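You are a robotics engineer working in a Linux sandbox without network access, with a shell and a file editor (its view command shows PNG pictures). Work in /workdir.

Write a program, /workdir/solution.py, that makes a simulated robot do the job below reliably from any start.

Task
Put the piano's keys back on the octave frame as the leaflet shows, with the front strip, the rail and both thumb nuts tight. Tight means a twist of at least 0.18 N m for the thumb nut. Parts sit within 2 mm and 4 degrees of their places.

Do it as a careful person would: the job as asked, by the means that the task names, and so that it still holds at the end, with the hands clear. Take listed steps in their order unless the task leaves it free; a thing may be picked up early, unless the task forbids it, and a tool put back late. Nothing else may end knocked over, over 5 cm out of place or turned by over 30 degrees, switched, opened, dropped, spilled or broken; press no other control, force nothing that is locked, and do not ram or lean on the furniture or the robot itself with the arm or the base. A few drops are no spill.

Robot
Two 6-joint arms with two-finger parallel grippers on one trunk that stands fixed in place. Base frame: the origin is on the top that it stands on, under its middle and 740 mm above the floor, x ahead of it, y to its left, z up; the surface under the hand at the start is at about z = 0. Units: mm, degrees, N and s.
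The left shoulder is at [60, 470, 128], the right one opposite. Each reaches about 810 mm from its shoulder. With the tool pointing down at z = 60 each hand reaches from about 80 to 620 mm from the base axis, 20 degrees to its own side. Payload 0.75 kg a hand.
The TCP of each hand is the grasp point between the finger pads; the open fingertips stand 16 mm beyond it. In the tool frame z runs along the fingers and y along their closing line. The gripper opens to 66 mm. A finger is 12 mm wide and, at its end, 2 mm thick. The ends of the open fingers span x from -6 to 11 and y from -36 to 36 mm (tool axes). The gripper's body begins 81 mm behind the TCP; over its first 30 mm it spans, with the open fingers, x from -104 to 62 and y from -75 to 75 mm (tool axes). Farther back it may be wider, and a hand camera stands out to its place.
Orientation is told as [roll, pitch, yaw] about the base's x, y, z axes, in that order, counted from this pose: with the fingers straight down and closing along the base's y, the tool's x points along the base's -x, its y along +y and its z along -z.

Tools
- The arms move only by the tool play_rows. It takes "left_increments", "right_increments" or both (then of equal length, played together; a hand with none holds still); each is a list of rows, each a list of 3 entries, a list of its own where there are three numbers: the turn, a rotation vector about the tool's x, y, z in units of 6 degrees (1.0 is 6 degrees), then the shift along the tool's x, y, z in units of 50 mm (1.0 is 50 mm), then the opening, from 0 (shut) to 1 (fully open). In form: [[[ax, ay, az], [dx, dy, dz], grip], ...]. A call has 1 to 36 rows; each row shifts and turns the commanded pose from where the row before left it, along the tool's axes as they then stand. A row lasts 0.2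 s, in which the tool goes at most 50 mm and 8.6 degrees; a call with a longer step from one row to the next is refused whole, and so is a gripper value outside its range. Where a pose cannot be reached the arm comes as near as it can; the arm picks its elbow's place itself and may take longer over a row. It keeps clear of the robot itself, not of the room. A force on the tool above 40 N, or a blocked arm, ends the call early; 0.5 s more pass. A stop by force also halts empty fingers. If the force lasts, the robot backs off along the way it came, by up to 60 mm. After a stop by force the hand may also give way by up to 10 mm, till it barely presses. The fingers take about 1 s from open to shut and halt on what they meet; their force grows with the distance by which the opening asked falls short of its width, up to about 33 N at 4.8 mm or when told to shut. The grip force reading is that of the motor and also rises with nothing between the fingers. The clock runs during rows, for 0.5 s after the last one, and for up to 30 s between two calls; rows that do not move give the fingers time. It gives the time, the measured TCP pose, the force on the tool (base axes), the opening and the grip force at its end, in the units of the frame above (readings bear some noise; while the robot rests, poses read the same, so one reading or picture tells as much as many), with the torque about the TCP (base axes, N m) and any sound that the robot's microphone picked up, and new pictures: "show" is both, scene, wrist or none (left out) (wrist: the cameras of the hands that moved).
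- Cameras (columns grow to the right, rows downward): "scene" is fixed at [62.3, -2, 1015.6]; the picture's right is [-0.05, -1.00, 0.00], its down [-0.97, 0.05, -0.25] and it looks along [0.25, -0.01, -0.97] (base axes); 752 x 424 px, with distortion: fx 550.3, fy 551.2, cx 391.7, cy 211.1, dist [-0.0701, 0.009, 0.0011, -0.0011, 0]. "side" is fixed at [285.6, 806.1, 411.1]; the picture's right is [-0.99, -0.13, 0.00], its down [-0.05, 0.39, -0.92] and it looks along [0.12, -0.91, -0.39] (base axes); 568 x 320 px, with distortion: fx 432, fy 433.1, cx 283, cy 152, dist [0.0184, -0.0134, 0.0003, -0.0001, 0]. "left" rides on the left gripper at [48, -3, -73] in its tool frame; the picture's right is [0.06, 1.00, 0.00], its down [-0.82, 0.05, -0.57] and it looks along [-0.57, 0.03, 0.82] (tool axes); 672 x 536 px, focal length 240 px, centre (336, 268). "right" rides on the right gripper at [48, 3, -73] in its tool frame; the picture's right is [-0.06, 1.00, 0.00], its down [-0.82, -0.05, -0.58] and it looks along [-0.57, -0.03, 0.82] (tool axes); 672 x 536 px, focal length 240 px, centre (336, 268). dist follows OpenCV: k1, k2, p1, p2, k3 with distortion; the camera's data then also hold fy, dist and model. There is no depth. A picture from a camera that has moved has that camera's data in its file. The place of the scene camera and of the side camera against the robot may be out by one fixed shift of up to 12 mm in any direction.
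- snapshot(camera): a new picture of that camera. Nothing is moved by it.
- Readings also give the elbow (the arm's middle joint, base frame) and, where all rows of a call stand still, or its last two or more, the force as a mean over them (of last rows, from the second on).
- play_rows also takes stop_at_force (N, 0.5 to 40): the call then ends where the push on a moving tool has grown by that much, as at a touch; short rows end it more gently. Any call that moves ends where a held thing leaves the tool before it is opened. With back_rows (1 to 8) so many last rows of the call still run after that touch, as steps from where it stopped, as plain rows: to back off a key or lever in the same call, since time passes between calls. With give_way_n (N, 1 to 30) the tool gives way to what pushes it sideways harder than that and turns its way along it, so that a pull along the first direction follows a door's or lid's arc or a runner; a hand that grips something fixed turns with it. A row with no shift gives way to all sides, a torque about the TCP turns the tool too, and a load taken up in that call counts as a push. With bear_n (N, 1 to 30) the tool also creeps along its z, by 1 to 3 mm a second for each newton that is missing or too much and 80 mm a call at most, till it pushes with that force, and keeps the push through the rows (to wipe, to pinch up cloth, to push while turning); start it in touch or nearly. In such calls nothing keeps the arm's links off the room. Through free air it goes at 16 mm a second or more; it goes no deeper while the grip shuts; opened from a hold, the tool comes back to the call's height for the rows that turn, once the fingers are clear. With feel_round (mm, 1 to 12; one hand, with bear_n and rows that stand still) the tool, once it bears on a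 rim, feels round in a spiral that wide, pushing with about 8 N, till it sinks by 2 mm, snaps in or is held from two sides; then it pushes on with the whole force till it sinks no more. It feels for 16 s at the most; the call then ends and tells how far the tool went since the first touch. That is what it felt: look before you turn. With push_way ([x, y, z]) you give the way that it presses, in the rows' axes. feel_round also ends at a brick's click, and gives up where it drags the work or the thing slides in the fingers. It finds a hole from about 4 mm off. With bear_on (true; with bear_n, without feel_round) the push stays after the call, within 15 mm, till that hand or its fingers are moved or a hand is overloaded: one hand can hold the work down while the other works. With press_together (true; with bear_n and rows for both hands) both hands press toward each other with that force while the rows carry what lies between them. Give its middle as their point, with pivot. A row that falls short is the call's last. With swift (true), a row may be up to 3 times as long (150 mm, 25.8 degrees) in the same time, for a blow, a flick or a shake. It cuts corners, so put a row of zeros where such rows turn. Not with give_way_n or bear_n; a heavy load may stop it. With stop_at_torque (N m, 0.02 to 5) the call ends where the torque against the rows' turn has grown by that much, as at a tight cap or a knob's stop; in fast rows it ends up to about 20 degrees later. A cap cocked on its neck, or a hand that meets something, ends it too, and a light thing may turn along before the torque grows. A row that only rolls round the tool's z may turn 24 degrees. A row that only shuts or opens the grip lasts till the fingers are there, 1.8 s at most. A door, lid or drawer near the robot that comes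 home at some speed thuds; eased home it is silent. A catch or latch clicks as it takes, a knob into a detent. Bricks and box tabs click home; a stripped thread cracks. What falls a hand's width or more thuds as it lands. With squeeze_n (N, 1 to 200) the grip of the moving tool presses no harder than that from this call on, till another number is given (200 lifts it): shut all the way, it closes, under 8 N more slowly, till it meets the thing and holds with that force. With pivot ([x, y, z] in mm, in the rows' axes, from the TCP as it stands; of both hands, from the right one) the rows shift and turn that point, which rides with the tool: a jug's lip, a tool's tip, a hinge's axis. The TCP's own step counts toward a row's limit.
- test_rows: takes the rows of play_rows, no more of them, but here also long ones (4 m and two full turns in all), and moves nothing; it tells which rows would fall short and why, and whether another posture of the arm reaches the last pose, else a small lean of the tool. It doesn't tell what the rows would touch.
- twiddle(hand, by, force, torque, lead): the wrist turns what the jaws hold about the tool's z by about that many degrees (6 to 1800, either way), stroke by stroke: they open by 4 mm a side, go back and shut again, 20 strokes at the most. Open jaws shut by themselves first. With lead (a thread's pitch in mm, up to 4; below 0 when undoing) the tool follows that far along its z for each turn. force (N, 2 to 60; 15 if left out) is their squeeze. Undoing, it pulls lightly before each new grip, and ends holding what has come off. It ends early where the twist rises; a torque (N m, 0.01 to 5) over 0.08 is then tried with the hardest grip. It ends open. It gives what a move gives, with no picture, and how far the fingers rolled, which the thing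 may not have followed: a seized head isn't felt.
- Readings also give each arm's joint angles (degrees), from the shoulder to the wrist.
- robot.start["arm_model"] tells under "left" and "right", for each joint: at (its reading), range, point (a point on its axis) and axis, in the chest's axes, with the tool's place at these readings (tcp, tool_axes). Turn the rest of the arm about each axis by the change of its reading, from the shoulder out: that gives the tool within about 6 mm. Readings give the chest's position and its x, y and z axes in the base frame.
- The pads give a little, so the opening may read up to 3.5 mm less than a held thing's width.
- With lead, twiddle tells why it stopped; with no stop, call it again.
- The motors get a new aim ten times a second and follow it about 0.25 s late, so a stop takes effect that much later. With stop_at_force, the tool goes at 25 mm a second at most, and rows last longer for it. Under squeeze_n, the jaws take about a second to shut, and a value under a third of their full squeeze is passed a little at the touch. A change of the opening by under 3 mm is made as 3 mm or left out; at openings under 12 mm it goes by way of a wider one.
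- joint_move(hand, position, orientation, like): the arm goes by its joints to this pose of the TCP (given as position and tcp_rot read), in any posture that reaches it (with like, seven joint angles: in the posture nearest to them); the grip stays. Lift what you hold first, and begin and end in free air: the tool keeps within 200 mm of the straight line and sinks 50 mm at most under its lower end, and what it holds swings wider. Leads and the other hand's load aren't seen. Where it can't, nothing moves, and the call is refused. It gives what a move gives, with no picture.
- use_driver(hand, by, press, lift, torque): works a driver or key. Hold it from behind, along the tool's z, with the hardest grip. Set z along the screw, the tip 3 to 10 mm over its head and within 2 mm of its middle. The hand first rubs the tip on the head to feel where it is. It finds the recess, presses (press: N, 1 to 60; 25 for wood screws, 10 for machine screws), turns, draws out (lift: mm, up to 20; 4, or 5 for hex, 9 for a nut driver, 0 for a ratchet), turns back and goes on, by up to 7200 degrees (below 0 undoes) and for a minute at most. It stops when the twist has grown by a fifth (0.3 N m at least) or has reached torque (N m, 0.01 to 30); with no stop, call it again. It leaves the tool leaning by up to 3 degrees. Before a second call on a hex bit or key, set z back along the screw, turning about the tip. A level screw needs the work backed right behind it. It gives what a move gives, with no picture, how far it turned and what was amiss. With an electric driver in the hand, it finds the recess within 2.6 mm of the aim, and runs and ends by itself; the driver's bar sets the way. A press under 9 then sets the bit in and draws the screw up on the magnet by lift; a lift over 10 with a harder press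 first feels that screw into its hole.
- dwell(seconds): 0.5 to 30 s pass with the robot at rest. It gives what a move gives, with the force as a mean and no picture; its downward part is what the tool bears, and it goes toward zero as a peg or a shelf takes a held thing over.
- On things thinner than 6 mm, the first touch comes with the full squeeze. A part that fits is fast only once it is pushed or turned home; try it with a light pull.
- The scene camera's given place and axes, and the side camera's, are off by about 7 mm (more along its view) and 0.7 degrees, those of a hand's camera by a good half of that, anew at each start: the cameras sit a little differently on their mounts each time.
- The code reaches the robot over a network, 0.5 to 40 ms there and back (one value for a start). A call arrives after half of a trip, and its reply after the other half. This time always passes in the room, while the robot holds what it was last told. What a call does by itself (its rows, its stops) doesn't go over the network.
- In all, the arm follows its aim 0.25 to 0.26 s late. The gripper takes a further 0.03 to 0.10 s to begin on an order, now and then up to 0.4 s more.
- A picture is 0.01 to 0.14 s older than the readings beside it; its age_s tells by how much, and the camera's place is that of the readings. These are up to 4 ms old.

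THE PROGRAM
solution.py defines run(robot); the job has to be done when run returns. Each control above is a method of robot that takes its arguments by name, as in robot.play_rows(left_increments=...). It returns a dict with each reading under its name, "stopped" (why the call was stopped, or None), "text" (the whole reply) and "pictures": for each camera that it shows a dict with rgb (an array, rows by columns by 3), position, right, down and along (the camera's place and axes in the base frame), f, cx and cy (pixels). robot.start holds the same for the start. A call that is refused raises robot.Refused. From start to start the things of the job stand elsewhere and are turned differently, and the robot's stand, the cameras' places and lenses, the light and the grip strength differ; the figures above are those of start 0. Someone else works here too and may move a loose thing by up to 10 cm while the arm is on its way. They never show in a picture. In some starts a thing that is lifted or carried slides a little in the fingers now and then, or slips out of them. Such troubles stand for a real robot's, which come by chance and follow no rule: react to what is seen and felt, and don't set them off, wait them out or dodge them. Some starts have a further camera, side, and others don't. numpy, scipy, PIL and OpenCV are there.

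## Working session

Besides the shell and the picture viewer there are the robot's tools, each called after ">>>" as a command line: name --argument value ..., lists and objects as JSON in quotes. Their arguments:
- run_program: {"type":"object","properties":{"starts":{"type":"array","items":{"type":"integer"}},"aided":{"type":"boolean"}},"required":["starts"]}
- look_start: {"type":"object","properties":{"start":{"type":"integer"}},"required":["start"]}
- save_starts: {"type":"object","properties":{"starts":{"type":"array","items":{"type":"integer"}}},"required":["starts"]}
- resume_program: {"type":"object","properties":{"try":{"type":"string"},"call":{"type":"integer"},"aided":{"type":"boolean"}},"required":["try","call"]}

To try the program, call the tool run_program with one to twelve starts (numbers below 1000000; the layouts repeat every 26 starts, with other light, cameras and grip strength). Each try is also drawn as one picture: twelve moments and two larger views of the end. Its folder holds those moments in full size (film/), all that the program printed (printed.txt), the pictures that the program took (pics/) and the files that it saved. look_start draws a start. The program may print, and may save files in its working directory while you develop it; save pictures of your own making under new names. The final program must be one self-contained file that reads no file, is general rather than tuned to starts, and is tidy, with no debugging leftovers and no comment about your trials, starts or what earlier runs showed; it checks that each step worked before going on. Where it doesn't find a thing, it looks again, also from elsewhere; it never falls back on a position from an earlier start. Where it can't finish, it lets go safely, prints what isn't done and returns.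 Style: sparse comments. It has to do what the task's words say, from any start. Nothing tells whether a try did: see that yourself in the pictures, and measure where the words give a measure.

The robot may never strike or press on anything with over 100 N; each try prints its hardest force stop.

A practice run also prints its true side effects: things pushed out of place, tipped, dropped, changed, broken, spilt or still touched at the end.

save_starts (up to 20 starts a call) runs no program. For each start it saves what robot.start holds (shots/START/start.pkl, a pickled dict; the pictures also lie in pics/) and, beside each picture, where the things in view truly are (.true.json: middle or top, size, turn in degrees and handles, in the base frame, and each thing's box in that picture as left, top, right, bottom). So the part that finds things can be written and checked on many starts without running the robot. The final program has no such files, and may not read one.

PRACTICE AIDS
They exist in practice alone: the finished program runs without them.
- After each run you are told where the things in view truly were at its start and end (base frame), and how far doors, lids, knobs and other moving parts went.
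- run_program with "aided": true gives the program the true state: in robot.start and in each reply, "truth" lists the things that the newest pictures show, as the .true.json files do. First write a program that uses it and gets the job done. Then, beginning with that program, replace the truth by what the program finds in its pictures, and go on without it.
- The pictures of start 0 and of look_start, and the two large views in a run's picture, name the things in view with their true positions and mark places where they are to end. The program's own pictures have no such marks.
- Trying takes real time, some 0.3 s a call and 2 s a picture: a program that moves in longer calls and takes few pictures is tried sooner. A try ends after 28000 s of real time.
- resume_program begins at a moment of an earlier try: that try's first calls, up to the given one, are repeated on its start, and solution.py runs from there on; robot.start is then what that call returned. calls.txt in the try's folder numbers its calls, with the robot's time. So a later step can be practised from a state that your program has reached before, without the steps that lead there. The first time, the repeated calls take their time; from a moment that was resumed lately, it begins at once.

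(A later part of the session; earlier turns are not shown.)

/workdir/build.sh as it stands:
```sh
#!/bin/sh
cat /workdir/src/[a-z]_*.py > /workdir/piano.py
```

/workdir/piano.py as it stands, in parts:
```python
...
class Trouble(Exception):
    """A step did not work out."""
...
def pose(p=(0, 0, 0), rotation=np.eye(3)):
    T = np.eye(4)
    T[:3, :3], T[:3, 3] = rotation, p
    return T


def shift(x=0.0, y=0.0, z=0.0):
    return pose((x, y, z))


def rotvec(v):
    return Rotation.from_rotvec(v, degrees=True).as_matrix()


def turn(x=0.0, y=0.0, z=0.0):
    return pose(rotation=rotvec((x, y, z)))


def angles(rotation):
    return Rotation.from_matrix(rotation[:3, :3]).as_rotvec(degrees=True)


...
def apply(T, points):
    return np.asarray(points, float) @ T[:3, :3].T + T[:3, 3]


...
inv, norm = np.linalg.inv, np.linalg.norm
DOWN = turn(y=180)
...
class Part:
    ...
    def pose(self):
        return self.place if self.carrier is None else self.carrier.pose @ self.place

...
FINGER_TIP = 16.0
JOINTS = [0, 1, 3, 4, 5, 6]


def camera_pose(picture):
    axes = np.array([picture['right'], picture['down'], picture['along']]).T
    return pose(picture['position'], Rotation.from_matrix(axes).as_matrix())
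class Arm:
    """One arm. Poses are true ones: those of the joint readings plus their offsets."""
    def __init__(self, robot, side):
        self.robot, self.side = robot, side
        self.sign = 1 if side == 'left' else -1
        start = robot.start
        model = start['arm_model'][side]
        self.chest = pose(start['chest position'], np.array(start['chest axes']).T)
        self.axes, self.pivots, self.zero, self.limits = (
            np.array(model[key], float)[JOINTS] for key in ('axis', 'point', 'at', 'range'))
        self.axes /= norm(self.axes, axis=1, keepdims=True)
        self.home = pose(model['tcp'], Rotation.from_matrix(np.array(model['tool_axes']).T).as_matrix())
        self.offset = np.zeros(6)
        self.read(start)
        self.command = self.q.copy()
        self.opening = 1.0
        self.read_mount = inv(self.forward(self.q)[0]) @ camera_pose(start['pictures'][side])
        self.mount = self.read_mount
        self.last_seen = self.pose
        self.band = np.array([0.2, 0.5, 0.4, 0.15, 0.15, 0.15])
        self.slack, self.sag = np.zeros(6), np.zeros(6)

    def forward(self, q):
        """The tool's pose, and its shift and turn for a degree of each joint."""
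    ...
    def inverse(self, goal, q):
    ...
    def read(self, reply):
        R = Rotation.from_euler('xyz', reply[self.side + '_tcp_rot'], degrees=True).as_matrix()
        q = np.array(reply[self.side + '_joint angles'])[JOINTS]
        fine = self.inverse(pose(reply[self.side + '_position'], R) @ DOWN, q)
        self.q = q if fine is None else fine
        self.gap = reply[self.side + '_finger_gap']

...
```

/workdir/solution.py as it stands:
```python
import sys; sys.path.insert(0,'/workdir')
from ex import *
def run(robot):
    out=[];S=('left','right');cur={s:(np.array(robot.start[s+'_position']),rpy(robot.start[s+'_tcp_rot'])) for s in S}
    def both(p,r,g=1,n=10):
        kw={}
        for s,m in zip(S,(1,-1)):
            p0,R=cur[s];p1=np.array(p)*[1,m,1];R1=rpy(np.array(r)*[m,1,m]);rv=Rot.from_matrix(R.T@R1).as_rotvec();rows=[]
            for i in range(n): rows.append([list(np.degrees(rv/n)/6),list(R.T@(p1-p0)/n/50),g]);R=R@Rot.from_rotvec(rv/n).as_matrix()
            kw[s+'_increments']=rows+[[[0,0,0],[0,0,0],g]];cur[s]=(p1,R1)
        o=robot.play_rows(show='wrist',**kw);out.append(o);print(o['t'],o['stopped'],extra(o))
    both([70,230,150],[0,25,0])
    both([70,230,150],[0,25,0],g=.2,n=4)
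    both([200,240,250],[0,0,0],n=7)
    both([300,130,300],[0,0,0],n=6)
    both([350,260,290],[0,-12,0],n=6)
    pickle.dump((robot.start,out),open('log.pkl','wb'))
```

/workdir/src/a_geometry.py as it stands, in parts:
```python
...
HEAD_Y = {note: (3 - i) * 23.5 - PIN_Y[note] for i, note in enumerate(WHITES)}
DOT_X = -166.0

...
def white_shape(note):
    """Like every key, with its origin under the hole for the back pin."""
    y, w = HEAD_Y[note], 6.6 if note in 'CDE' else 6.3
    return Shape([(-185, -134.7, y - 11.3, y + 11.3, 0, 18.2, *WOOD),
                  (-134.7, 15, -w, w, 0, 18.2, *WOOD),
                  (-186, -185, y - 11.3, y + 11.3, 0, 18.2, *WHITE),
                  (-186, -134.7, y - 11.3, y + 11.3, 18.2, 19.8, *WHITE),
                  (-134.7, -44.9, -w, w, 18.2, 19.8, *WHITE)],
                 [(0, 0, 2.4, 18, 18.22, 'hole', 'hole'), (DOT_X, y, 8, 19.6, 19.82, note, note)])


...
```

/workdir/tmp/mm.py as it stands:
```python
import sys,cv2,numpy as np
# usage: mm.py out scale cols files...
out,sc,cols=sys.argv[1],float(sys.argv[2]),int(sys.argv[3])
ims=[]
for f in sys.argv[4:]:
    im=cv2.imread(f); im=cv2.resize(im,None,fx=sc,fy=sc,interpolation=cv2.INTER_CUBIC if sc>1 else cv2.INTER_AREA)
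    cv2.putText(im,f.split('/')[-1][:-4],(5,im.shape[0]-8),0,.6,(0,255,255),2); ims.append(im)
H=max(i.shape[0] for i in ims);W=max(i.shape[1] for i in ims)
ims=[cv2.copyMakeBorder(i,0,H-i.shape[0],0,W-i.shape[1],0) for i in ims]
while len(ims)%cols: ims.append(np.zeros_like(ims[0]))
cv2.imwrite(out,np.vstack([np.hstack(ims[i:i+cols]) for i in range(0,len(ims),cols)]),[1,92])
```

View /workdir/tmp/a.jpg

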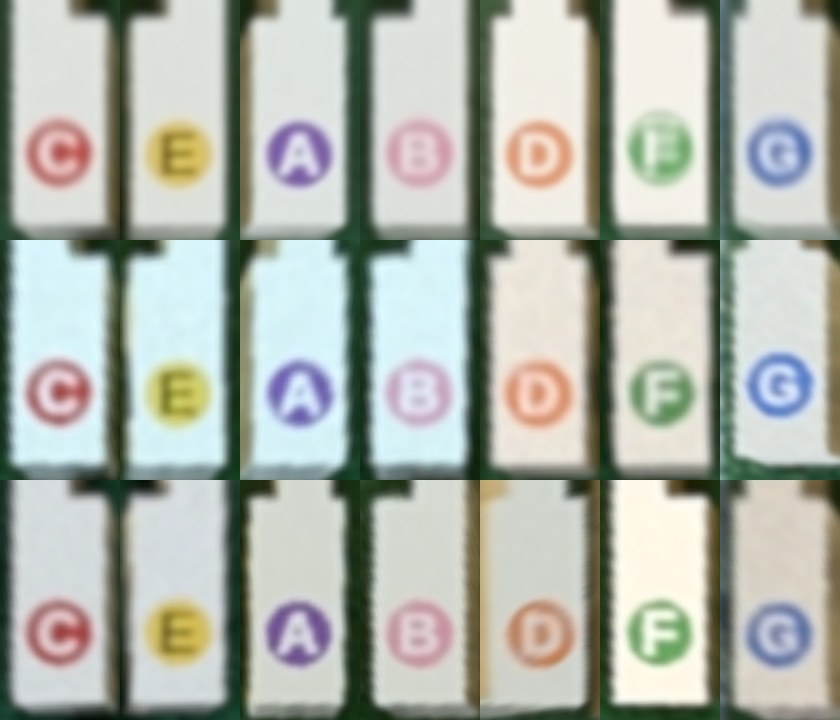

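```bash
cd /workdir; sed -i 's/DOT_X = -166.0/DOT_X = -168.4/; s/(DOT_X, y, 8, 19.6/(DOT_X, y, 8.2, 19.6/' src/a_geometry.py; ls runs/007_start0 runs/007_start0/pics runs/010_start3; cat runs/007_start0/printed.txt | cut -c1-170 | head -50
```

```text
runs/007_start0:
calls.txt
film
film.png
log.pkl
pics
printed.txt
solution.py

runs/007_start0/pics:
000_left.json
000_left.png
000_right.json
000_right.png
000_scene.json
000_scene.png
000_side.json
000_side.png
013_right.json
013_right.png
015_right.json
015_right.png
017_right.json
017_right.png
020_right.json
020_right.png
022_right.json
022_right.png
044_left.json
044_left.png
046_left.json
046_left.png
049_left.json
049_left.png
051_left.json
051_left.png
063_right.json
063_right.png
065_right.json
065_right.png
069_right.json
069_right.png
071_right.json
071_right.png
078_left.json
078_left.png
080_left.json
080_left.png
083_left.json
083_left.png

runs/010_start3:
calls.txt
film
film.png
log.pkl
log2.pkl
pics
printed.txt
solution.py
right cmd [ 300. -250.  200.] [0. 0. 0.] got [302.3, -251.2, 198.3] [-0.4, 0.4, 0.1] F [5.0, 4.3, 2.4] 66.0 None 1.4 [] []
left cmd [316. 131.  90.] [0. 0. 0.] got [314.3, 129.4, 86.6] [0.2, 0.2, -0.3] F [3.2, -5.7, -0.8] 46.0 None 3.5 [] []
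left cmd [316. 131.  33.] [0. 0. 0.] got [316.5, 128.6, 39.0] [-0.9, -0.6, -0.1] F [0.5, -1.5, 2.7] 46.0 None 5.4 [] []
left cmd [316. 131.  33.] [0. 0. 0.] got [316.7, 128.7, 38.6] [-0.9, -0.7, -0.1] F [-0.1, -0.7, 5.4] 11.7 None 7.2 [] []
left cmd [316. 131. 120.] [0. 0. 0.] got [313.6, 132.5, 112.4] [0.7, 0.5, -0.2] F [0.4, 0.1, -4.4] 11.7 None 9.1 [] []
left cmd [300. 100. 250.] [0. 0. 0.] got [299.6, 103.0, 252.3] [-0.3, -0.2, 0.1] F [-4.7, 6.0, -4.4] 11.7 None 11.0 [] []
left cmd [300.  60. 250.] [-90.   0.   0.] got [297.6, 60.3, 255.6] [-90.2, -0.4, -0.3] F [0.6, -0.8, 2.4] 11.7 None 14.3 [] []
right cmd [ 300. -150.  250.] [90.  0.  0.] got [301.4, -151.4, 253.8] [89.9, -0.5, 0.0] F [0.7, -0.3, 3.3] 66.0 None 17.7 [] []
right cmd [330. -50. 250.] [90.  0.  0.] got [330.0, -52.5, 247.1] [89.5, -0.1, 0.2] F [-3.9, -4.9, 0.0] 66.0 None 19.4 [] []
right cmd [270. -10. 250.] [90.  0.  0.] got [274.6, -9.9, 243.3] [89.2, 0.3, 0.1] F [4.7, 4.2, -0.9] 66.0 None 20.8 [] []
right cmd [290. -10. 280.] [90.  0.  0.] got [289.3, -9.3, 266.8] [88.6, 0.6, 0.3] F [-0.3, 0.7, -4.0] 66.0 None 21.9 [] []
right cmd [420. -10. 250.] [90.  0.  0.] got [419.1, -11.6, 247.4] [89.5, 0.1, 0.1] F [-5.9, -4.2, -0.4] 66.0 None 23.9 [] []
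right cmd [420. -10. 285.] [90.  0.  0.] got [420.9, -9.9, 268.8] [88.8, 1.3, 0.2] F [0.1, 0.4, -3.6] 66.0 None 25.1 [] []
right cmd [ 300. -150.  250.] [90.  0.  0.] got [301.1, -147.6, 247.9] [89.8, 0.5, 0.3] F [4.6, 3.9, -1.6] 66.0 None 27.4 [] []
right cmd [ 300. -250.  200.] [0. 0. 0.] got [299.2, -254.1, 199.3] [0.1, -0.1, -0.1] F [-3.7, -3.5, -2.9] 66.0 None 30.8 [] []
right cmd [ 315. -292.  100.] [0. 0. 0.] got [317.2, -289.6, 103.6] [0.5, -0.6, 0.1] F [0.5, 0.0, 2.0] 40.0 None 32.5 [] []
right cmd [ 315. -292.   45.] [0. 0. 0.] got [318.3, -289.4, 49.2] [0.5, -0.6, 0.2] F [0.4, 1.5, 2.3] 40.0 None 34.4 [] []
right cmd [ 315. -292.   45.] [0. 0. 0.] got [318.3, -289.8, 48.6] [0.3, -0.8, 0.2] F [0.8, 0.0, 4.1] 10.4 None 36.1 [] []
right cmd [ 315. -292.  150.] [0. 0. 0.] got [313.5, -293.4, 143.8] [-0.6, 0.8, 0.2] F [0.2, 0.4, -4.2] 10.4 None 38.3 [] []
left cmd [300. 150. 250.] [-90.   0.   0.] got [301.4, 149.1, 249.3] [-90.1, 0.1, -0.1] F [4.9, -3.2, -2.9] 11.7 None 39.8 [] []
left cmd [300. 131. 200.] [0. 0. 0.] got [300.1, 135.0, 200.8] [-0.5, -0.1, 0.1] F [-2.7, 5.2, -3.3] 11.7 None 43.1 [] []
left cmd [316. 131.  60.] [0. 0. 0.] got [315.7, 128.4, 67.2] [-0.8, -0.6, 0.0] F [-0.4, -1.1, 2.1] 11.7 None 45.1 [] []
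left cmd [316. 131.  33.] [0. 0. 0.] got [316.0, 128.3, 40.8] [-0.8, -0.6, 0.0] F [-0.1, -0.1, 1.6] 11.7 None 46.4 [] []
left cmd [316. 131.  33.] [0. 0. 0.] got [315.9, 128.6, 39.9] [-0.9, -0.6, 0.0] F [0.6, -0.7, 2.1] 46.5 None 48.1 [] []
left cmd [316. 131. 200.] [0. 0. 0.] got [313.7, 131.5, 194.3] [0.6, 0.5, -0.1] F [1.0, -0.1, -2.7] 46.5 None 50.3 [] []
left cmd [300. 150. 250.] [-90.   0.   0.] got [298.1, 149.8, 255.5] [-90.3, -0.4, -0.5] F [-0.6, -0.6, 2.7] 65.5 None 53.7 [] []
right cmd [ 300. -100.  250.] [90.  0.  0.] got [301.3, -101.0, 251.6] [89.7, -0.6, -0.1] F [0.6, -0.8, 2.3] 10.1 None 57.1 [] []
right cmd [300. -60. 250.] [90.  0.  0.] got [298.7, -62.4, 247.0] [89.4, 0.3, -0.1] F [-3.4, -4.2, -0.3] 10.1 None 58.3 [] []
left cmd [330.  50. 250.] [-90.   0.   0.] got [329.8, 53.8, 250.1] [-90.1, -0.1, 0.0] F [-4.0, 3.8, 0.3] 65.5 None 60.0 [] []
left cmd [290.  15. 250.] [-90.   0.   0.] got [292.4, 15.2, 249.9] [-90.0, 0.1, 0.0] F [3.2, -2.5, -0.5] 65.5 None 61.4 [] []
left cmd [400.  15. 250.] [-90.   0.   0.] got [397.4, 18.1, 252.5] [-90.1, -0.1, -0.1] F [-5.9, 4.3, -0.2] 65.5 None 63.1 [] []
left cmd [290.  15. 280.] [-90.   0.   0.] got [291.7, 15.6, 277.4] [-89.8, 0.3, 0.1] F [4.1, -3.5, -1.2] 65.5 None 64.9 [] []
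left cmd [300. 150. 250.] [-90.   0.   0.] got [299.5, 149.2, 251.0] [-90.3, 0.4, -0.2] F [4.3, -2.5, -1.3] 65.5 None 66.8 [] []
left cmd [300. 200. 200.] [0. 0. 0.] got [298.9, 202.6, 201.0] [-0.5, -0.1, 0.2] F [-3.0, 4.4, -2.3] 65.5 None 70.2 [] []
right cmd [ 300. -200.  250.] [90.  0.  0.] got [300.8, -197.3, 248.7] [89.9, 0.1, 0.2] F [5.4, 2.7, -1.5] 10.1 None 72.1 [] []
right cmd [ 315. -292.  150.] [0. 0. 0.] got [313.3, -294.5, 149.5] [-0.1, 0.0, 0.1] F [-3.7, -4.4, -3.2] 10.1 None 75.4 [] []
right cmd [ 315. -292.   45.] [0. 0. 0.] got [318.2, -290.4, 49.6] [0.3, -0.7, 0.2] F [0.0, -0.4, 9.0] 9.9 None 78.4 [] []
right cmd [ 315. -292.   45.] [0. 0. 0.] got [317.2, -289.8, 47.9] [0.5, -0.5, 0.3] F [-0.2, 0.4, 2.0] 40.0 None 79.9 [] []
right cmd [ 315. -292.  150.] [0. 0. 0.] got [313.1, -293.2, 144.2] [-0.5, 0.9, 0.2] F [-0.9, 0.6, -4.4] 40.0 None 81.6 [] []
right cmd [ 460. -100.  130.] [ 0.  0. 90.] got [462.5, -101.8, 129.9] [-0.1, 0.3, 89.4] F [-9.9, -9.1, -2.0] 66.0 None 85.0 [] []
right cmd [470. -70.  70.] [  0. -20.  90.] got [470.3, -67.8, 57.6] [0.8, -18.9, 89.9] F [7.8, 6.4, -1.0] 66.0 None 86.3 [] []
right cmd [470. -60.  27.] [  0. -20.  90.] got [475.4, -62.2, 32.0] [-0.4, -19.9, 89.9] F [-0.3, -1.6, 5.6] 66.0 None 88.1 [] []
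right cmd [470. -60.  27.] [  0. -20.  90.] got [472.8, -59.9, 32.0] [-0.2, -20.1, 90.1] F [-1.9, -1.7, 5.6] 27.0 None 89.8 [] []
right cmd [450. -80. 150.] [  0. -20.  90.] got [449.1, -80.9, 132.8] [1.4, -18.4, 90.0] F [0.7, 0.6, -4.4] 27.0 None 91.8 [] []
right cmd [320. -80. 250.] [0. 0. 0.] got [322.2, -81.1, 248.4] [-0.5, -0.1, 0.2] F [-4.1, -8.4, -6.0] 27.0 None 95.3 [] []
right cmd [300. -60. 250.] [90.  0.  0.] got [299.3, -58.6, 253.0] [89.8, -0.6, 0.4] F [-0.1, 0.3, 2.4] 27.0 None 98.7 [] []
left cmd [300. 150. 250.] [-90.   0.   0.] got [301.0, 152.4, 254.8] [-90.5, -0.3, 0.3] F [1.8, 0.2, 2.6] 65.5 None 102.0 [] []
left cmd [330.  70. 250.] [-90.   0.   0.] got [328.6, 73.3, 251.9] [-90.1, 0.1, 0.2] F [-4.2, 3.3, -0.1] 65.5 None 103.5 [] []
left cmd [230.  50. 250.] [-90.   0.   0.] got [232.0, 49.5, 249.5] [-89.9, 0.2, 0.3] F [4.6, -4.2, -1.8] 65.5 None 105.3 [] []
left cmd [420.  70. 250.] [-90.   0.   0.] got [417.8, 71.4, 251.8] [-90.2, 0.1, 0.1] F [-5.6, 1.2, 0.2] 65.5 None 107.7 [] []
```

```bash
cd /workdir; python tmp/mm.py tmp/a.jpg 0.8 3 runs/007_start0/pics/{044,046,049}_left.png runs/007_start0/pics/{013,063,065}_right.png; ls runs/006_start0/pics runs/005_start0/pics | grep png | tr '\n' ' '; grep -n snap runs/007_start0/solution.py | head -20
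```

```text
000_left.png 000_right.png 000_scene.png 000_side.png 000_left.png 000_right.png 000_scene.png 000_side.png 004_right.png 006_right.png 008_right.png 010_right.png 013_right.png 015_right.png 018_right.png 020_right.png 022_right.png 025_right.png 027_right.png 030_right.png 032_right.png 034_right.png 037_right.png 039_right.png 043_left.png 045_left.png 047_left.png 050_left.png 056_right.png 058_right.png 061_right.png 063_right.png 068_right.png 070_right.png 073_right.png 075_right.png 089_left.png 091_left.png 094_left.png 096_left.png 16:        R.go(p,rpy(r));R.snap('u')
29:        L.go(p,rpy(r));L.snap('u')
33:    R.go([460,-100,130],rpy([0,0,90]));R.snap('r')
34:    R.go([470,-70,70],rpy([20,0,0])@rpy([0,0,90])@R0@R0 if False else Rot.from_euler('x',20,degrees=True).as_matrix()@rpy([0,0,90]));R.snap('r')
35:    R.go([470,-60,27],step=10);R.grip(0);R.snap('r')
36:    R.go([450,-80,150]);R.snap('r')
41:        L.go(p,rpy(r));L.snap('u')
```

View /workdir/tmp/a.jpg

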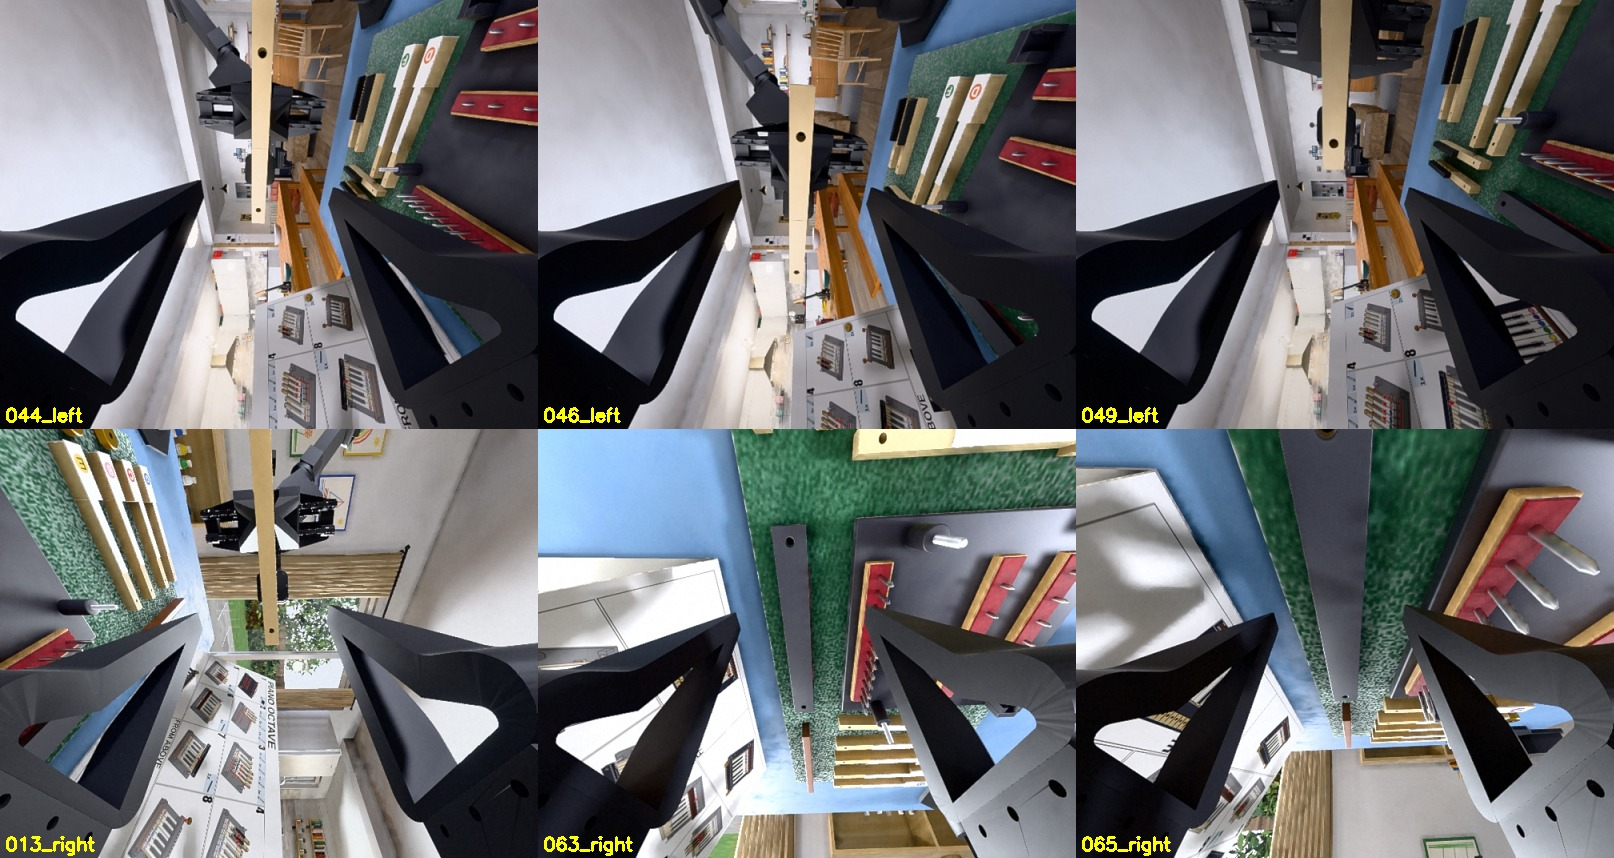

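```bash
cd /workdir; python tmp/mm.py tmp/a.jpg 0.8 3 runs/005_start0/pics/{008,010,013,015,018,020}_right.png; cut -c1-140 runs/005_start0/printed.txt | head -16
```

```text
right cmd [ 300. -330.  230.] [0. 0. 0.] got [301.3, -328.5, 228.7] [-0.1, 0.3, 0.0] F [4.2, 3.9, 3.2] 66.0 None 1.6 [] []
left cmd [300. -34. 230.] [0. 0. 0.] got [322.8, 17.5, 229.7] [0.5, 0.2, -0.4] F [-3.2, 5.1, -1.2] 66.0 None 2.7 ['left hand out of reach, a
t: 2.7
left_position: [322.8, 17.5, 229.7]
left_tcp_rot: [0.5, 0.2, -0.4]
left_force: [-3.2, 5.1, -1.2]
left_torque: [-0.08, -0.03, -0.09]
left_finger_gap: 66.0
left_gripper_force: 0.1
left_joint angles: [59.9, 46.9, 0.0, 15.3, 0.0, 118.4, 59.4]
left_elbow: [189.9, 245.0, 289.1]
left hand out of reach, approached as far as the arm can: row 3 (row 3: the arm is stretched; short by 11.0 mm and 0.0 degrees)
right_position: [301.2, -328.6, 228.6]
right_tcp_rot: [0.0, 0.3, -0.1]
right_force: [3.9, 3.3, 2.7]
right_torque: [-0.07, 0.03, -0.06][ WARN:0@0.010] global loadsave.cpp:275 findDecoder imread_('runs/005_start0/pics/008_right.png'): can't open/read file: check file path/integrity
Traceback (most recent call last):
  File "/workdir/tmp/mm.py", line 6, in <module>
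    im=cv2.imread(f); im=cv2.resize(im,None,fx=sc,fy=sc,interpolation=cv2.INTER_CUBIC if sc>1 else cv2.INTER_AREA)
                         ~~~~~~~~~~^^^^^^^^^^^^^^^^^^^^^^^^^^^^^^^^^^^^^^^^^^^^^^^^^^^^^^^^^^^^^^^^^^^^^^^^^^^^^^^
cv2.error: OpenCV(4.12.0) /io/opencv/modules/imgproc/src/resize.cpp:4208: error: (-215:Assertion failed) !ssize.empty() in function 'resize'
```

View /workdir/tmp/a.jpg

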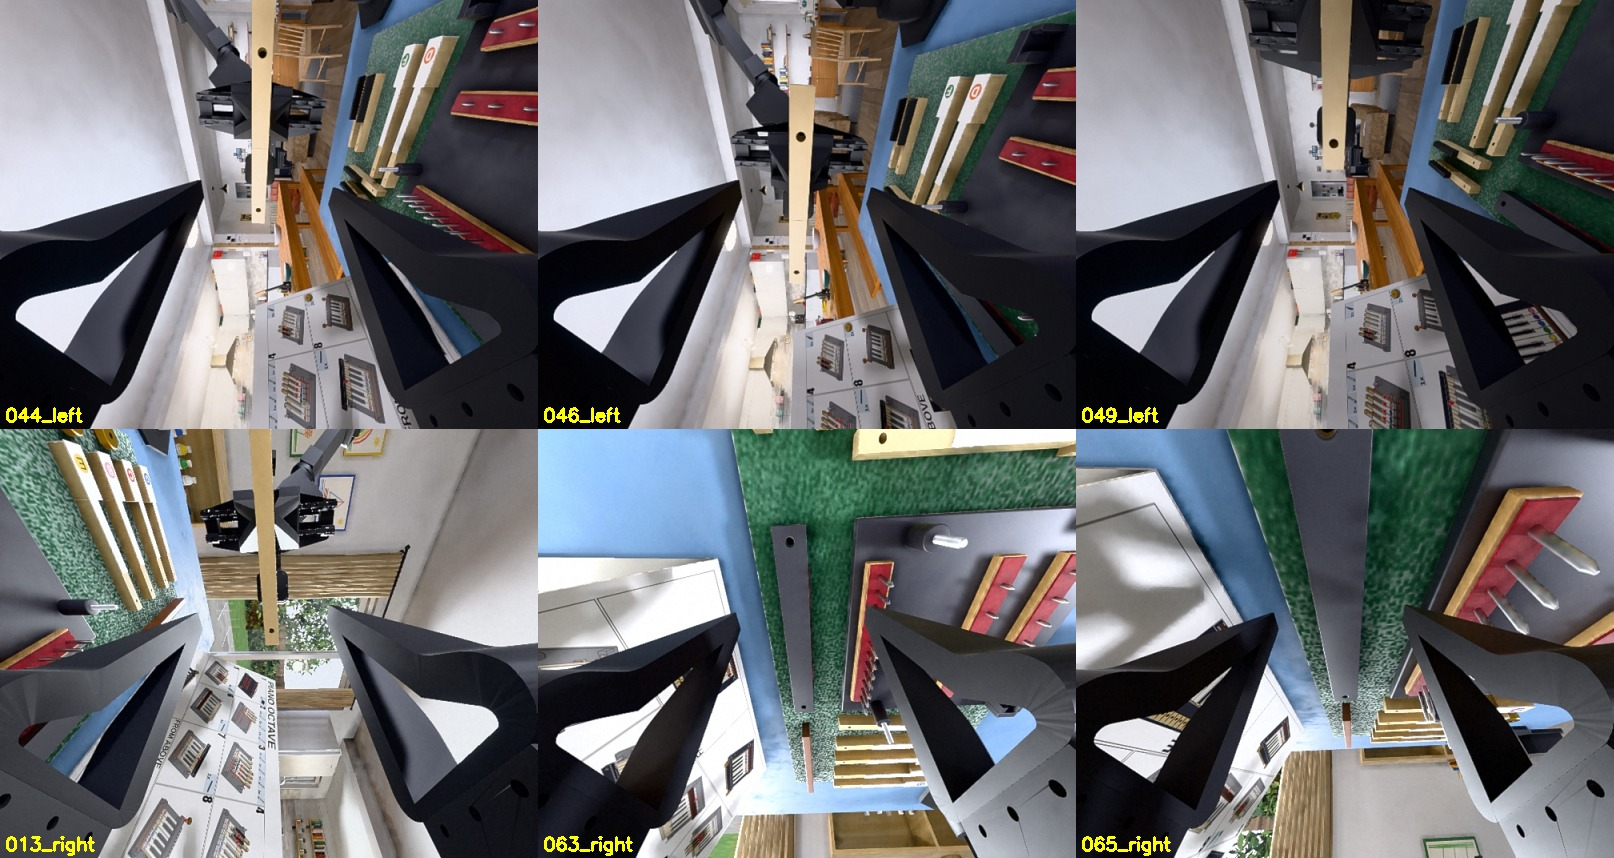

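```bash
cd /workdir; ls runs/006_start0/pics | grep png | tr '\n' ' '; ls runs/005_start0/pics | grep png | wc -l; python tmp/mm.py tmp/a.jpg 0.8 3 runs/006_start0/pics/{056,058,061,063,068,070}_right.png;  grep cmd runs/006_start0/printed.txt | cut -c1-120 | sed -n 30,50p
```

```text
000_left.png 000_right.png 000_scene.png 000_side.png 004_right.png 006_right.png 008_right.png 010_right.png 013_right.png 015_right.png 018_right.png 020_right.png 022_right.png 025_right.png 027_right.png 030_right.png 032_right.png 034_right.png 037_right.png 039_right.png 043_left.png 045_left.png 047_left.png 050_left.png 056_right.png 058_right.png 061_right.png 063_right.png 068_right.png 070_right.png 073_right.png 075_right.png 089_left.png 091_left.png 094_left.png 096_left.png 4
right cmd [ 300. -150.  250.] [90.  0.  0.] got [303.5, -147.1, 246.6] [89.6, 0.4, 0.3] F [4.8, 3.5, -1.4] 66.0 None 64.
right cmd [ 300. -250.  200.] [0. 0. 0.] got [300.4, -251.4, 197.6] [0.0, -0.1, 0.3] F [-3.4, -4.3, -2.5] 66.0 None 68.3
right cmd [ 315. -292.  100.] [0. 0. 0.] got [316.9, -288.1, 102.3] [0.4, -0.7, 0.3] F [-0.7, 0.6, 3.0] 40.0 None 70.0 [
right cmd [ 315. -292.   52.] [0. 0. 0.] got [317.7, -287.4, 54.0] [0.5, -0.7, 0.4] F [0.3, 0.3, 2.0] 40.0 None 71.8 [] 
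right cmd [ 315. -292.   52.] [0. 0. 0.] got [316.9, -287.7, 52.4] [0.2, -0.4, 0.4] F [0.8, 0.4, 5.9] 9.6 None 73.3 [] [
right cmd [ 315. -292.  150.] [0. 0. 0.] got [314.8, -290.0, 141.2] [-0.6, 0.9, 0.4] F [-0.2, -0.2, -5.0] 9.6 None 75.5 
left cmd [300. 150. 250.] [-90.   0.   0.] got [297.4, 116.3, 333.0] [-16.1, 0.3, -0.3] F [-3.1, 3.9, -4.4] 0.0 None 77.
left cmd [300. 131. 200.] [0. 0. 0.] got [299.6, 129.4, 326.8] [7.5, 0.0, 0.7] F [-6.0, 8.4, -7.1] 0.0 None 78.4 ['left 
left cmd [316. 131.  60.] [0. 0. 0.] got [315.8, 143.3, 181.4] [8.1, 0.4, 0.3] F [4.3, -7.0, 0.8] 0.0 None 80.3 [] []
left cmd [316. 131.  42.] [0. 0. 0.] got [315.2, 145.8, 165.5] [8.0, 0.4, 0.2] F [4.5, -7.3, 0.8] 0.0 None 81.4 [] []
left cmd [316. 131.  42.] [0. 0. 0.] got [315.3, 145.9, 164.7] [8.0, 0.3, 0.1] F [4.1, -6.6, 0.9] 46.8 None 83.2 [] []
left cmd [316. 131. 200.] [0. 0. 0.] got [316.6, 131.4, 320.9] [7.5, -0.1, 0.7] F [-4.3, 7.8, -6.4] 46.8 None 85.1 ['lef
left cmd [300. 150. 250.] [-90.   0.   0.] got [299.6, 141.6, 370.7] [-82.1, 0.1, 0.1] F [3.9, -3.5, 2.5] 65.8 None 88.4
right cmd [ 300. -100.  250.] [90.  0.  0.] got [301.8, -97.8, 251.3] [90.0, -0.3, 0.3] F [1.0, 0.0, 1.9] 9.6 None 91.8 
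right cmd [300. -60. 250.] [90.  0.  0.] got [299.8, -60.3, 244.5] [89.5, 0.4, 0.3] F [-5.0, -5.8, 0.1] 9.6 None 92.9 []
left cmd [330.  50. 250.] [-90.   0.   0.] got [330.1, 46.5, 357.6] [-82.1, 0.0, 0.3] F [-4.1, 3.6, -1.8] 65.8 None 94.6
left cmd [290.  25. 250.] [-90.   0.   0.] got [292.0, 17.6, 352.7] [-81.8, 0.2, 0.1] F [5.3, -4.3, 0.9] 65.8 None 95.8 
left cmd [400.  25. 250.] [-90.   0.   0.] got [397.2, 18.8, 356.2] [-82.3, -0.1, 0.0] F [-7.0, 3.6, -2.4] 65.8 None 97.
left cmd [290.  25. 275.] [-90.   0.   0.] got [293.8, 12.4, 375.6] [-82.0, -0.2, 0.1] F [4.6, -5.1, 0.6] 65.8 None 99.3
```

View /workdir/tmp/a.jpg

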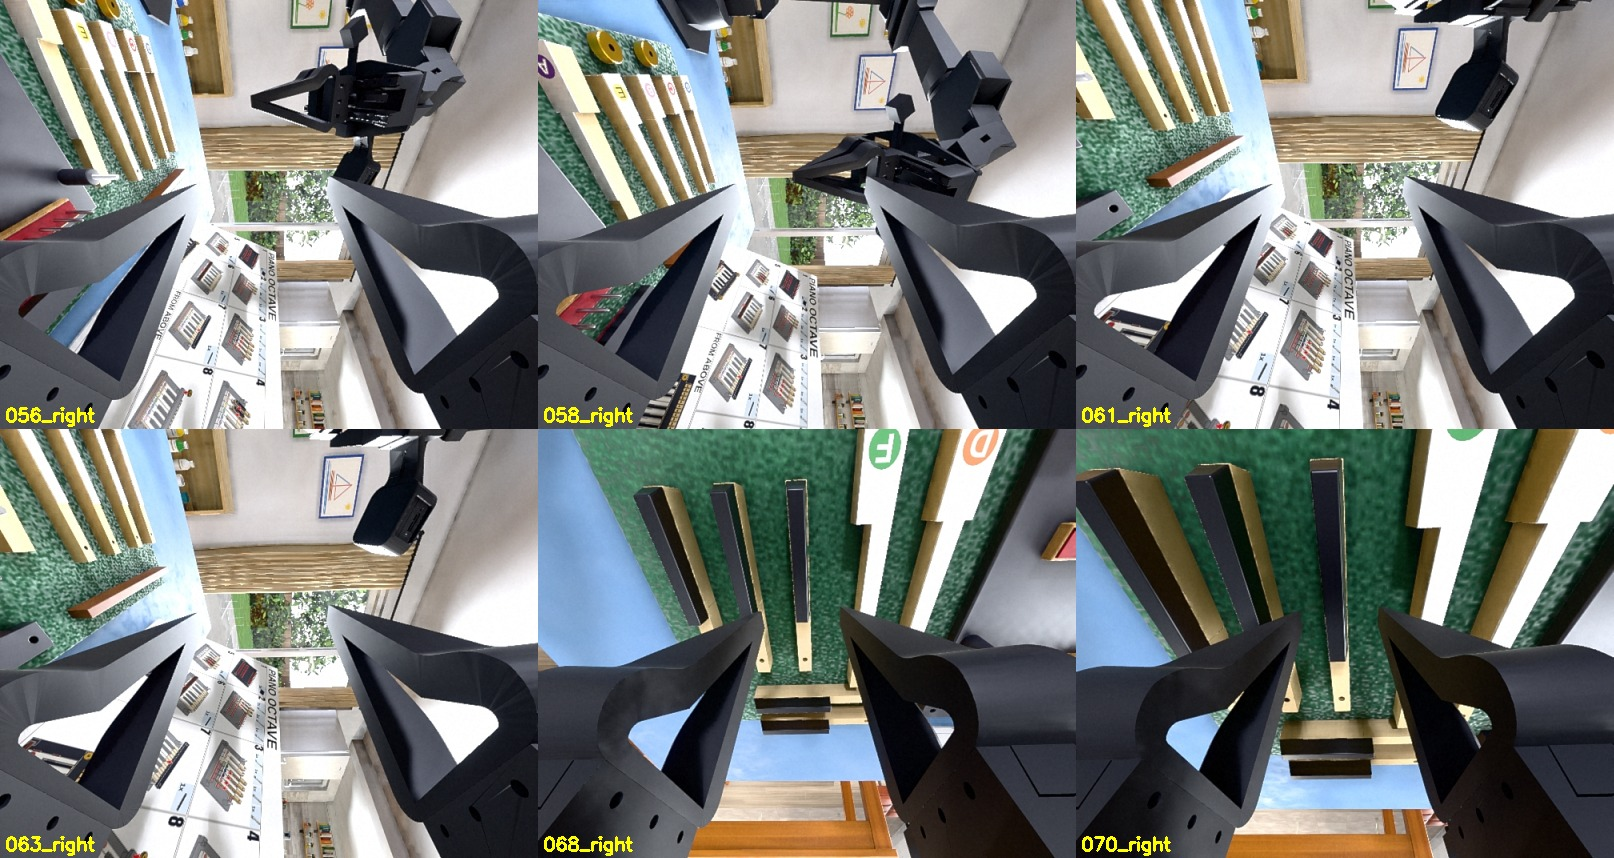

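```bash
cd /workdir; python - <<'E'
s=open('src/b_arm.py').read()
s=s.replace("""        self.band = np.array([0.2, 0.5, 0.4, 0.15, 0.15, 0.15])
        self.slack, self.sag = np.zeros(6), np.zeros(6)
""","""        # Each joint stops short of its aim by a sag, and by a dead band against its way.
        self.lag = np.c_[np.zeros(6), DEAD_BAND]
        self.lag_doubt = np.tile(np.diag([0.1, 0.03]), (6, 1, 1))
""")
s=s.replace("""JOINTS = [0, 1, 3, 4, 5, 6]
""","""JOINTS = [0, 1, 3, 4, 5, 6]
EASY_POSTURE = 40, 10, 80, 0, 90, 40
JOINT_MARGIN = np.array([5, 4, 10, 5, 2, 4])
DEAD_BAND = 0.25, 0.55, 0.4, 0.15, 0.15, 0.2
""")
s=s.rstrip()+'''

    def reach(self, goal, spare=0.0):
        """The joint readings that put the tool at this pose, or None."""
        q = self.inverse(goal, EASY_POSTURE)
        if q is None:
            return None
        q = (q - self.offset + 180) % 360 - 180
        room = np.minimum(q - self.limits[:, 0], self.limits[:, 1] - q)
        return q if (room > JOINT_MARGIN + spare).all() else None

    def move(self, *goals, step=30, **how):
        """Takes the tool along straight lines through these poses."""
        path = [self.q]
        for goal in goals:
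            first, last = path[-1], self.reach(goal)
            if last is None:
                raise Trouble(f'the {self.side} arm cannot reach {goal[:3, 3].round()}')
            start = self.forward(first + self.offset)[0][:3, 3]
            count = int(max(norm(goal[:3, 3] - start) / step, norm(last - first) / 10)) + 1
            for t in np.arange(1, count + 1) / count:
                q = first + t * (last - first) + self.offset
                T = pose(start + t * (goal[:3, 3] - start), self.forward(q)[0][:3, :3])
                straight = self.inverse(T, q)
                path.append((q if straight is None else straight) - self.offset)
        return self.follow(path[1:], **how)

    def follow(self, path, touching=False, **how):
        """Aims beyond each posture of the path by the joints' lag, and learns that lag."""
        start, way, aims = self.q, np.zeros(6), []
        for before, q in zip([start] + path, path):
            way = np.clip(way + (q - before) / 0.05, -1, 1)
            aims.append(q + self.lag[:, 0] + self.lag[:, 1] * way)
        reply = self.play(aims + aims[-1:], **how)
        self.lag_doubt += np.diag([1e-3 + (norm(self.q - start) / 60) ** 2, 1e-4])
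        if not touching:
            h = np.c_[np.ones(6), way]
            surprise = self.command - self.q - (h * self.lag).sum(1)
            spread = np.einsum('jab,jb->ja', self.lag_doubt, h)
            gain = spread / ((h * spread).sum(1, keepdims=True) + 0.006) * (abs(way[:, None]) == 1)
            self.lag += gain * surprise[:, None]
            self.lag[:, 1] = self.lag[:, 1].clip(0.03, 1.2)
            self.lag_doubt -= gain[:, :, None] * spread[:, None]
        return reply

    def play(self, aims, opening=None, **how):
        self.opening = self.opening if opening is None else opening
        rows, T = [], self.forward(self.command)[0]
        for aim in aims:
            goal = self.forward(aim)[0]
            parts = int(max(norm(angles(inv(T) @ goal)) / 8.4, norm(goal[:3, 3] - T[:3, 3]) / 48)) + 1
            for left in range(parts, 0, -1):
                step = inv(T) @ goal
                turning, shifting = angles(step) / left, step[:3, 3] / left
                rows.append([(turning / 6).tolist(), (shifting / 50).tolist(), self.opening])
                T = T @ pose(shifting, rotvec(turning))
        for i in range(0, len(rows), 36):
            reply = self.robot.play_rows(**{self.side + '_increments': rows[i:i + 36]}, **how)
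            self.read(reply)
            if reply['stopped'] or 'out of reach' in reply['text']:
                self.command = self.q.copy()
                raise Trouble(f'the {self.side} arm stopped: {reply["stopped"] or "out of reach"}')
        self.command = aims[-1]
        return reply

    def steer(self, points, goals, weights, upright, **how):
        """One small move that takes points riding on the tool toward their goals, and turns
        it by the angles upright. It prefers the wrist's joints, which stick least."""
        tool, J = self.forward(self.q + self.offset)
        rows = [J[3:] / 1.0]
        errors = [upright / 1.0]
        for point, goal, weight in zip(points, goals, weights):
            rows.append((J[:3] + np.radians(np.cross(J[3:].T, point - tool[:3, 3])).T) * weight[:, None])
            errors.append((goal - point) * weight)
        rows.append(np.diag(STEER_COST))
        errors.append(np.zeros(6))
        step = np.linalg.lstsq(np.vstack(rows), np.concatenate(errors), rcond=None)[0]
        return self.follow([self.q + step], **how)


STEER_COST = 2.5, 1.5, 0.7, 0.3, 0.3, 0.3


'''
open('src/b_arm.py','w').write(s)
E
./build.sh; cat > solution.py <<'E'
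import sys,pickle; sys.path.insert(0,'/workdir')
from piano import *
np.set_printoptions(precision=2,suppress=True,linewidth=200)
def run(robot):
    rng=np.random.default_rng(0);log=[]
    arms=[Arm(robot,s) for s in('left','right')]
    for a in arms: a.move(shift(220,330*a.sign,200)@DOWN)
    for a in arms:
        for trial in range(4):
            G=shift(290,a.sign*(70-30*trial),0)@turn(z=-3)
            a.move(shift(290,250*a.sign,125)@DOWN,shift(z=125)@G@DOWN)
            res=[]
            for z in (100,85,78,75,75,75,72,69,66,66,62,58):
                goal=shift(z=z)@G@DOWN;T=a.pose
                P=np.array([(-85,0,20),(80,0,20)]);q0=a.q.copy();c0=a.command.copy()
                if z>=85: a.move(goal,step=12)
                else: a.steer(apply(T,P),apply(goal,P),np.array([[3,3,1],[1,2,1.]]),angles(goal@inv(T)))
                e=apply(a.pose,P)-apply(goal,P);res.append(e.ravel())
                log.append((a.side,trial,z,q0,c0,a.q.copy(),a.command.copy(),a.lag.copy(),e))
            res=np.array(res);print(a.side[0],'back xy',np.hypot(res[:,0],res[:,1]).round(1),'fy',abs(res[2:,4]).max().round(1),'z',abs(res[2:,2]).max().round(1))
        q=a.q.copy();a.read(robot.dwell(seconds=3));print('creep',a.q-q,a.lag[:,1])
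        a.move(shift(z=125)@G@DOWN,shift(220,330*a.sign,200)@DOWN)
    pickle.dump(log,open('log.pkl','wb'))
E
```

```text
(no output)
```

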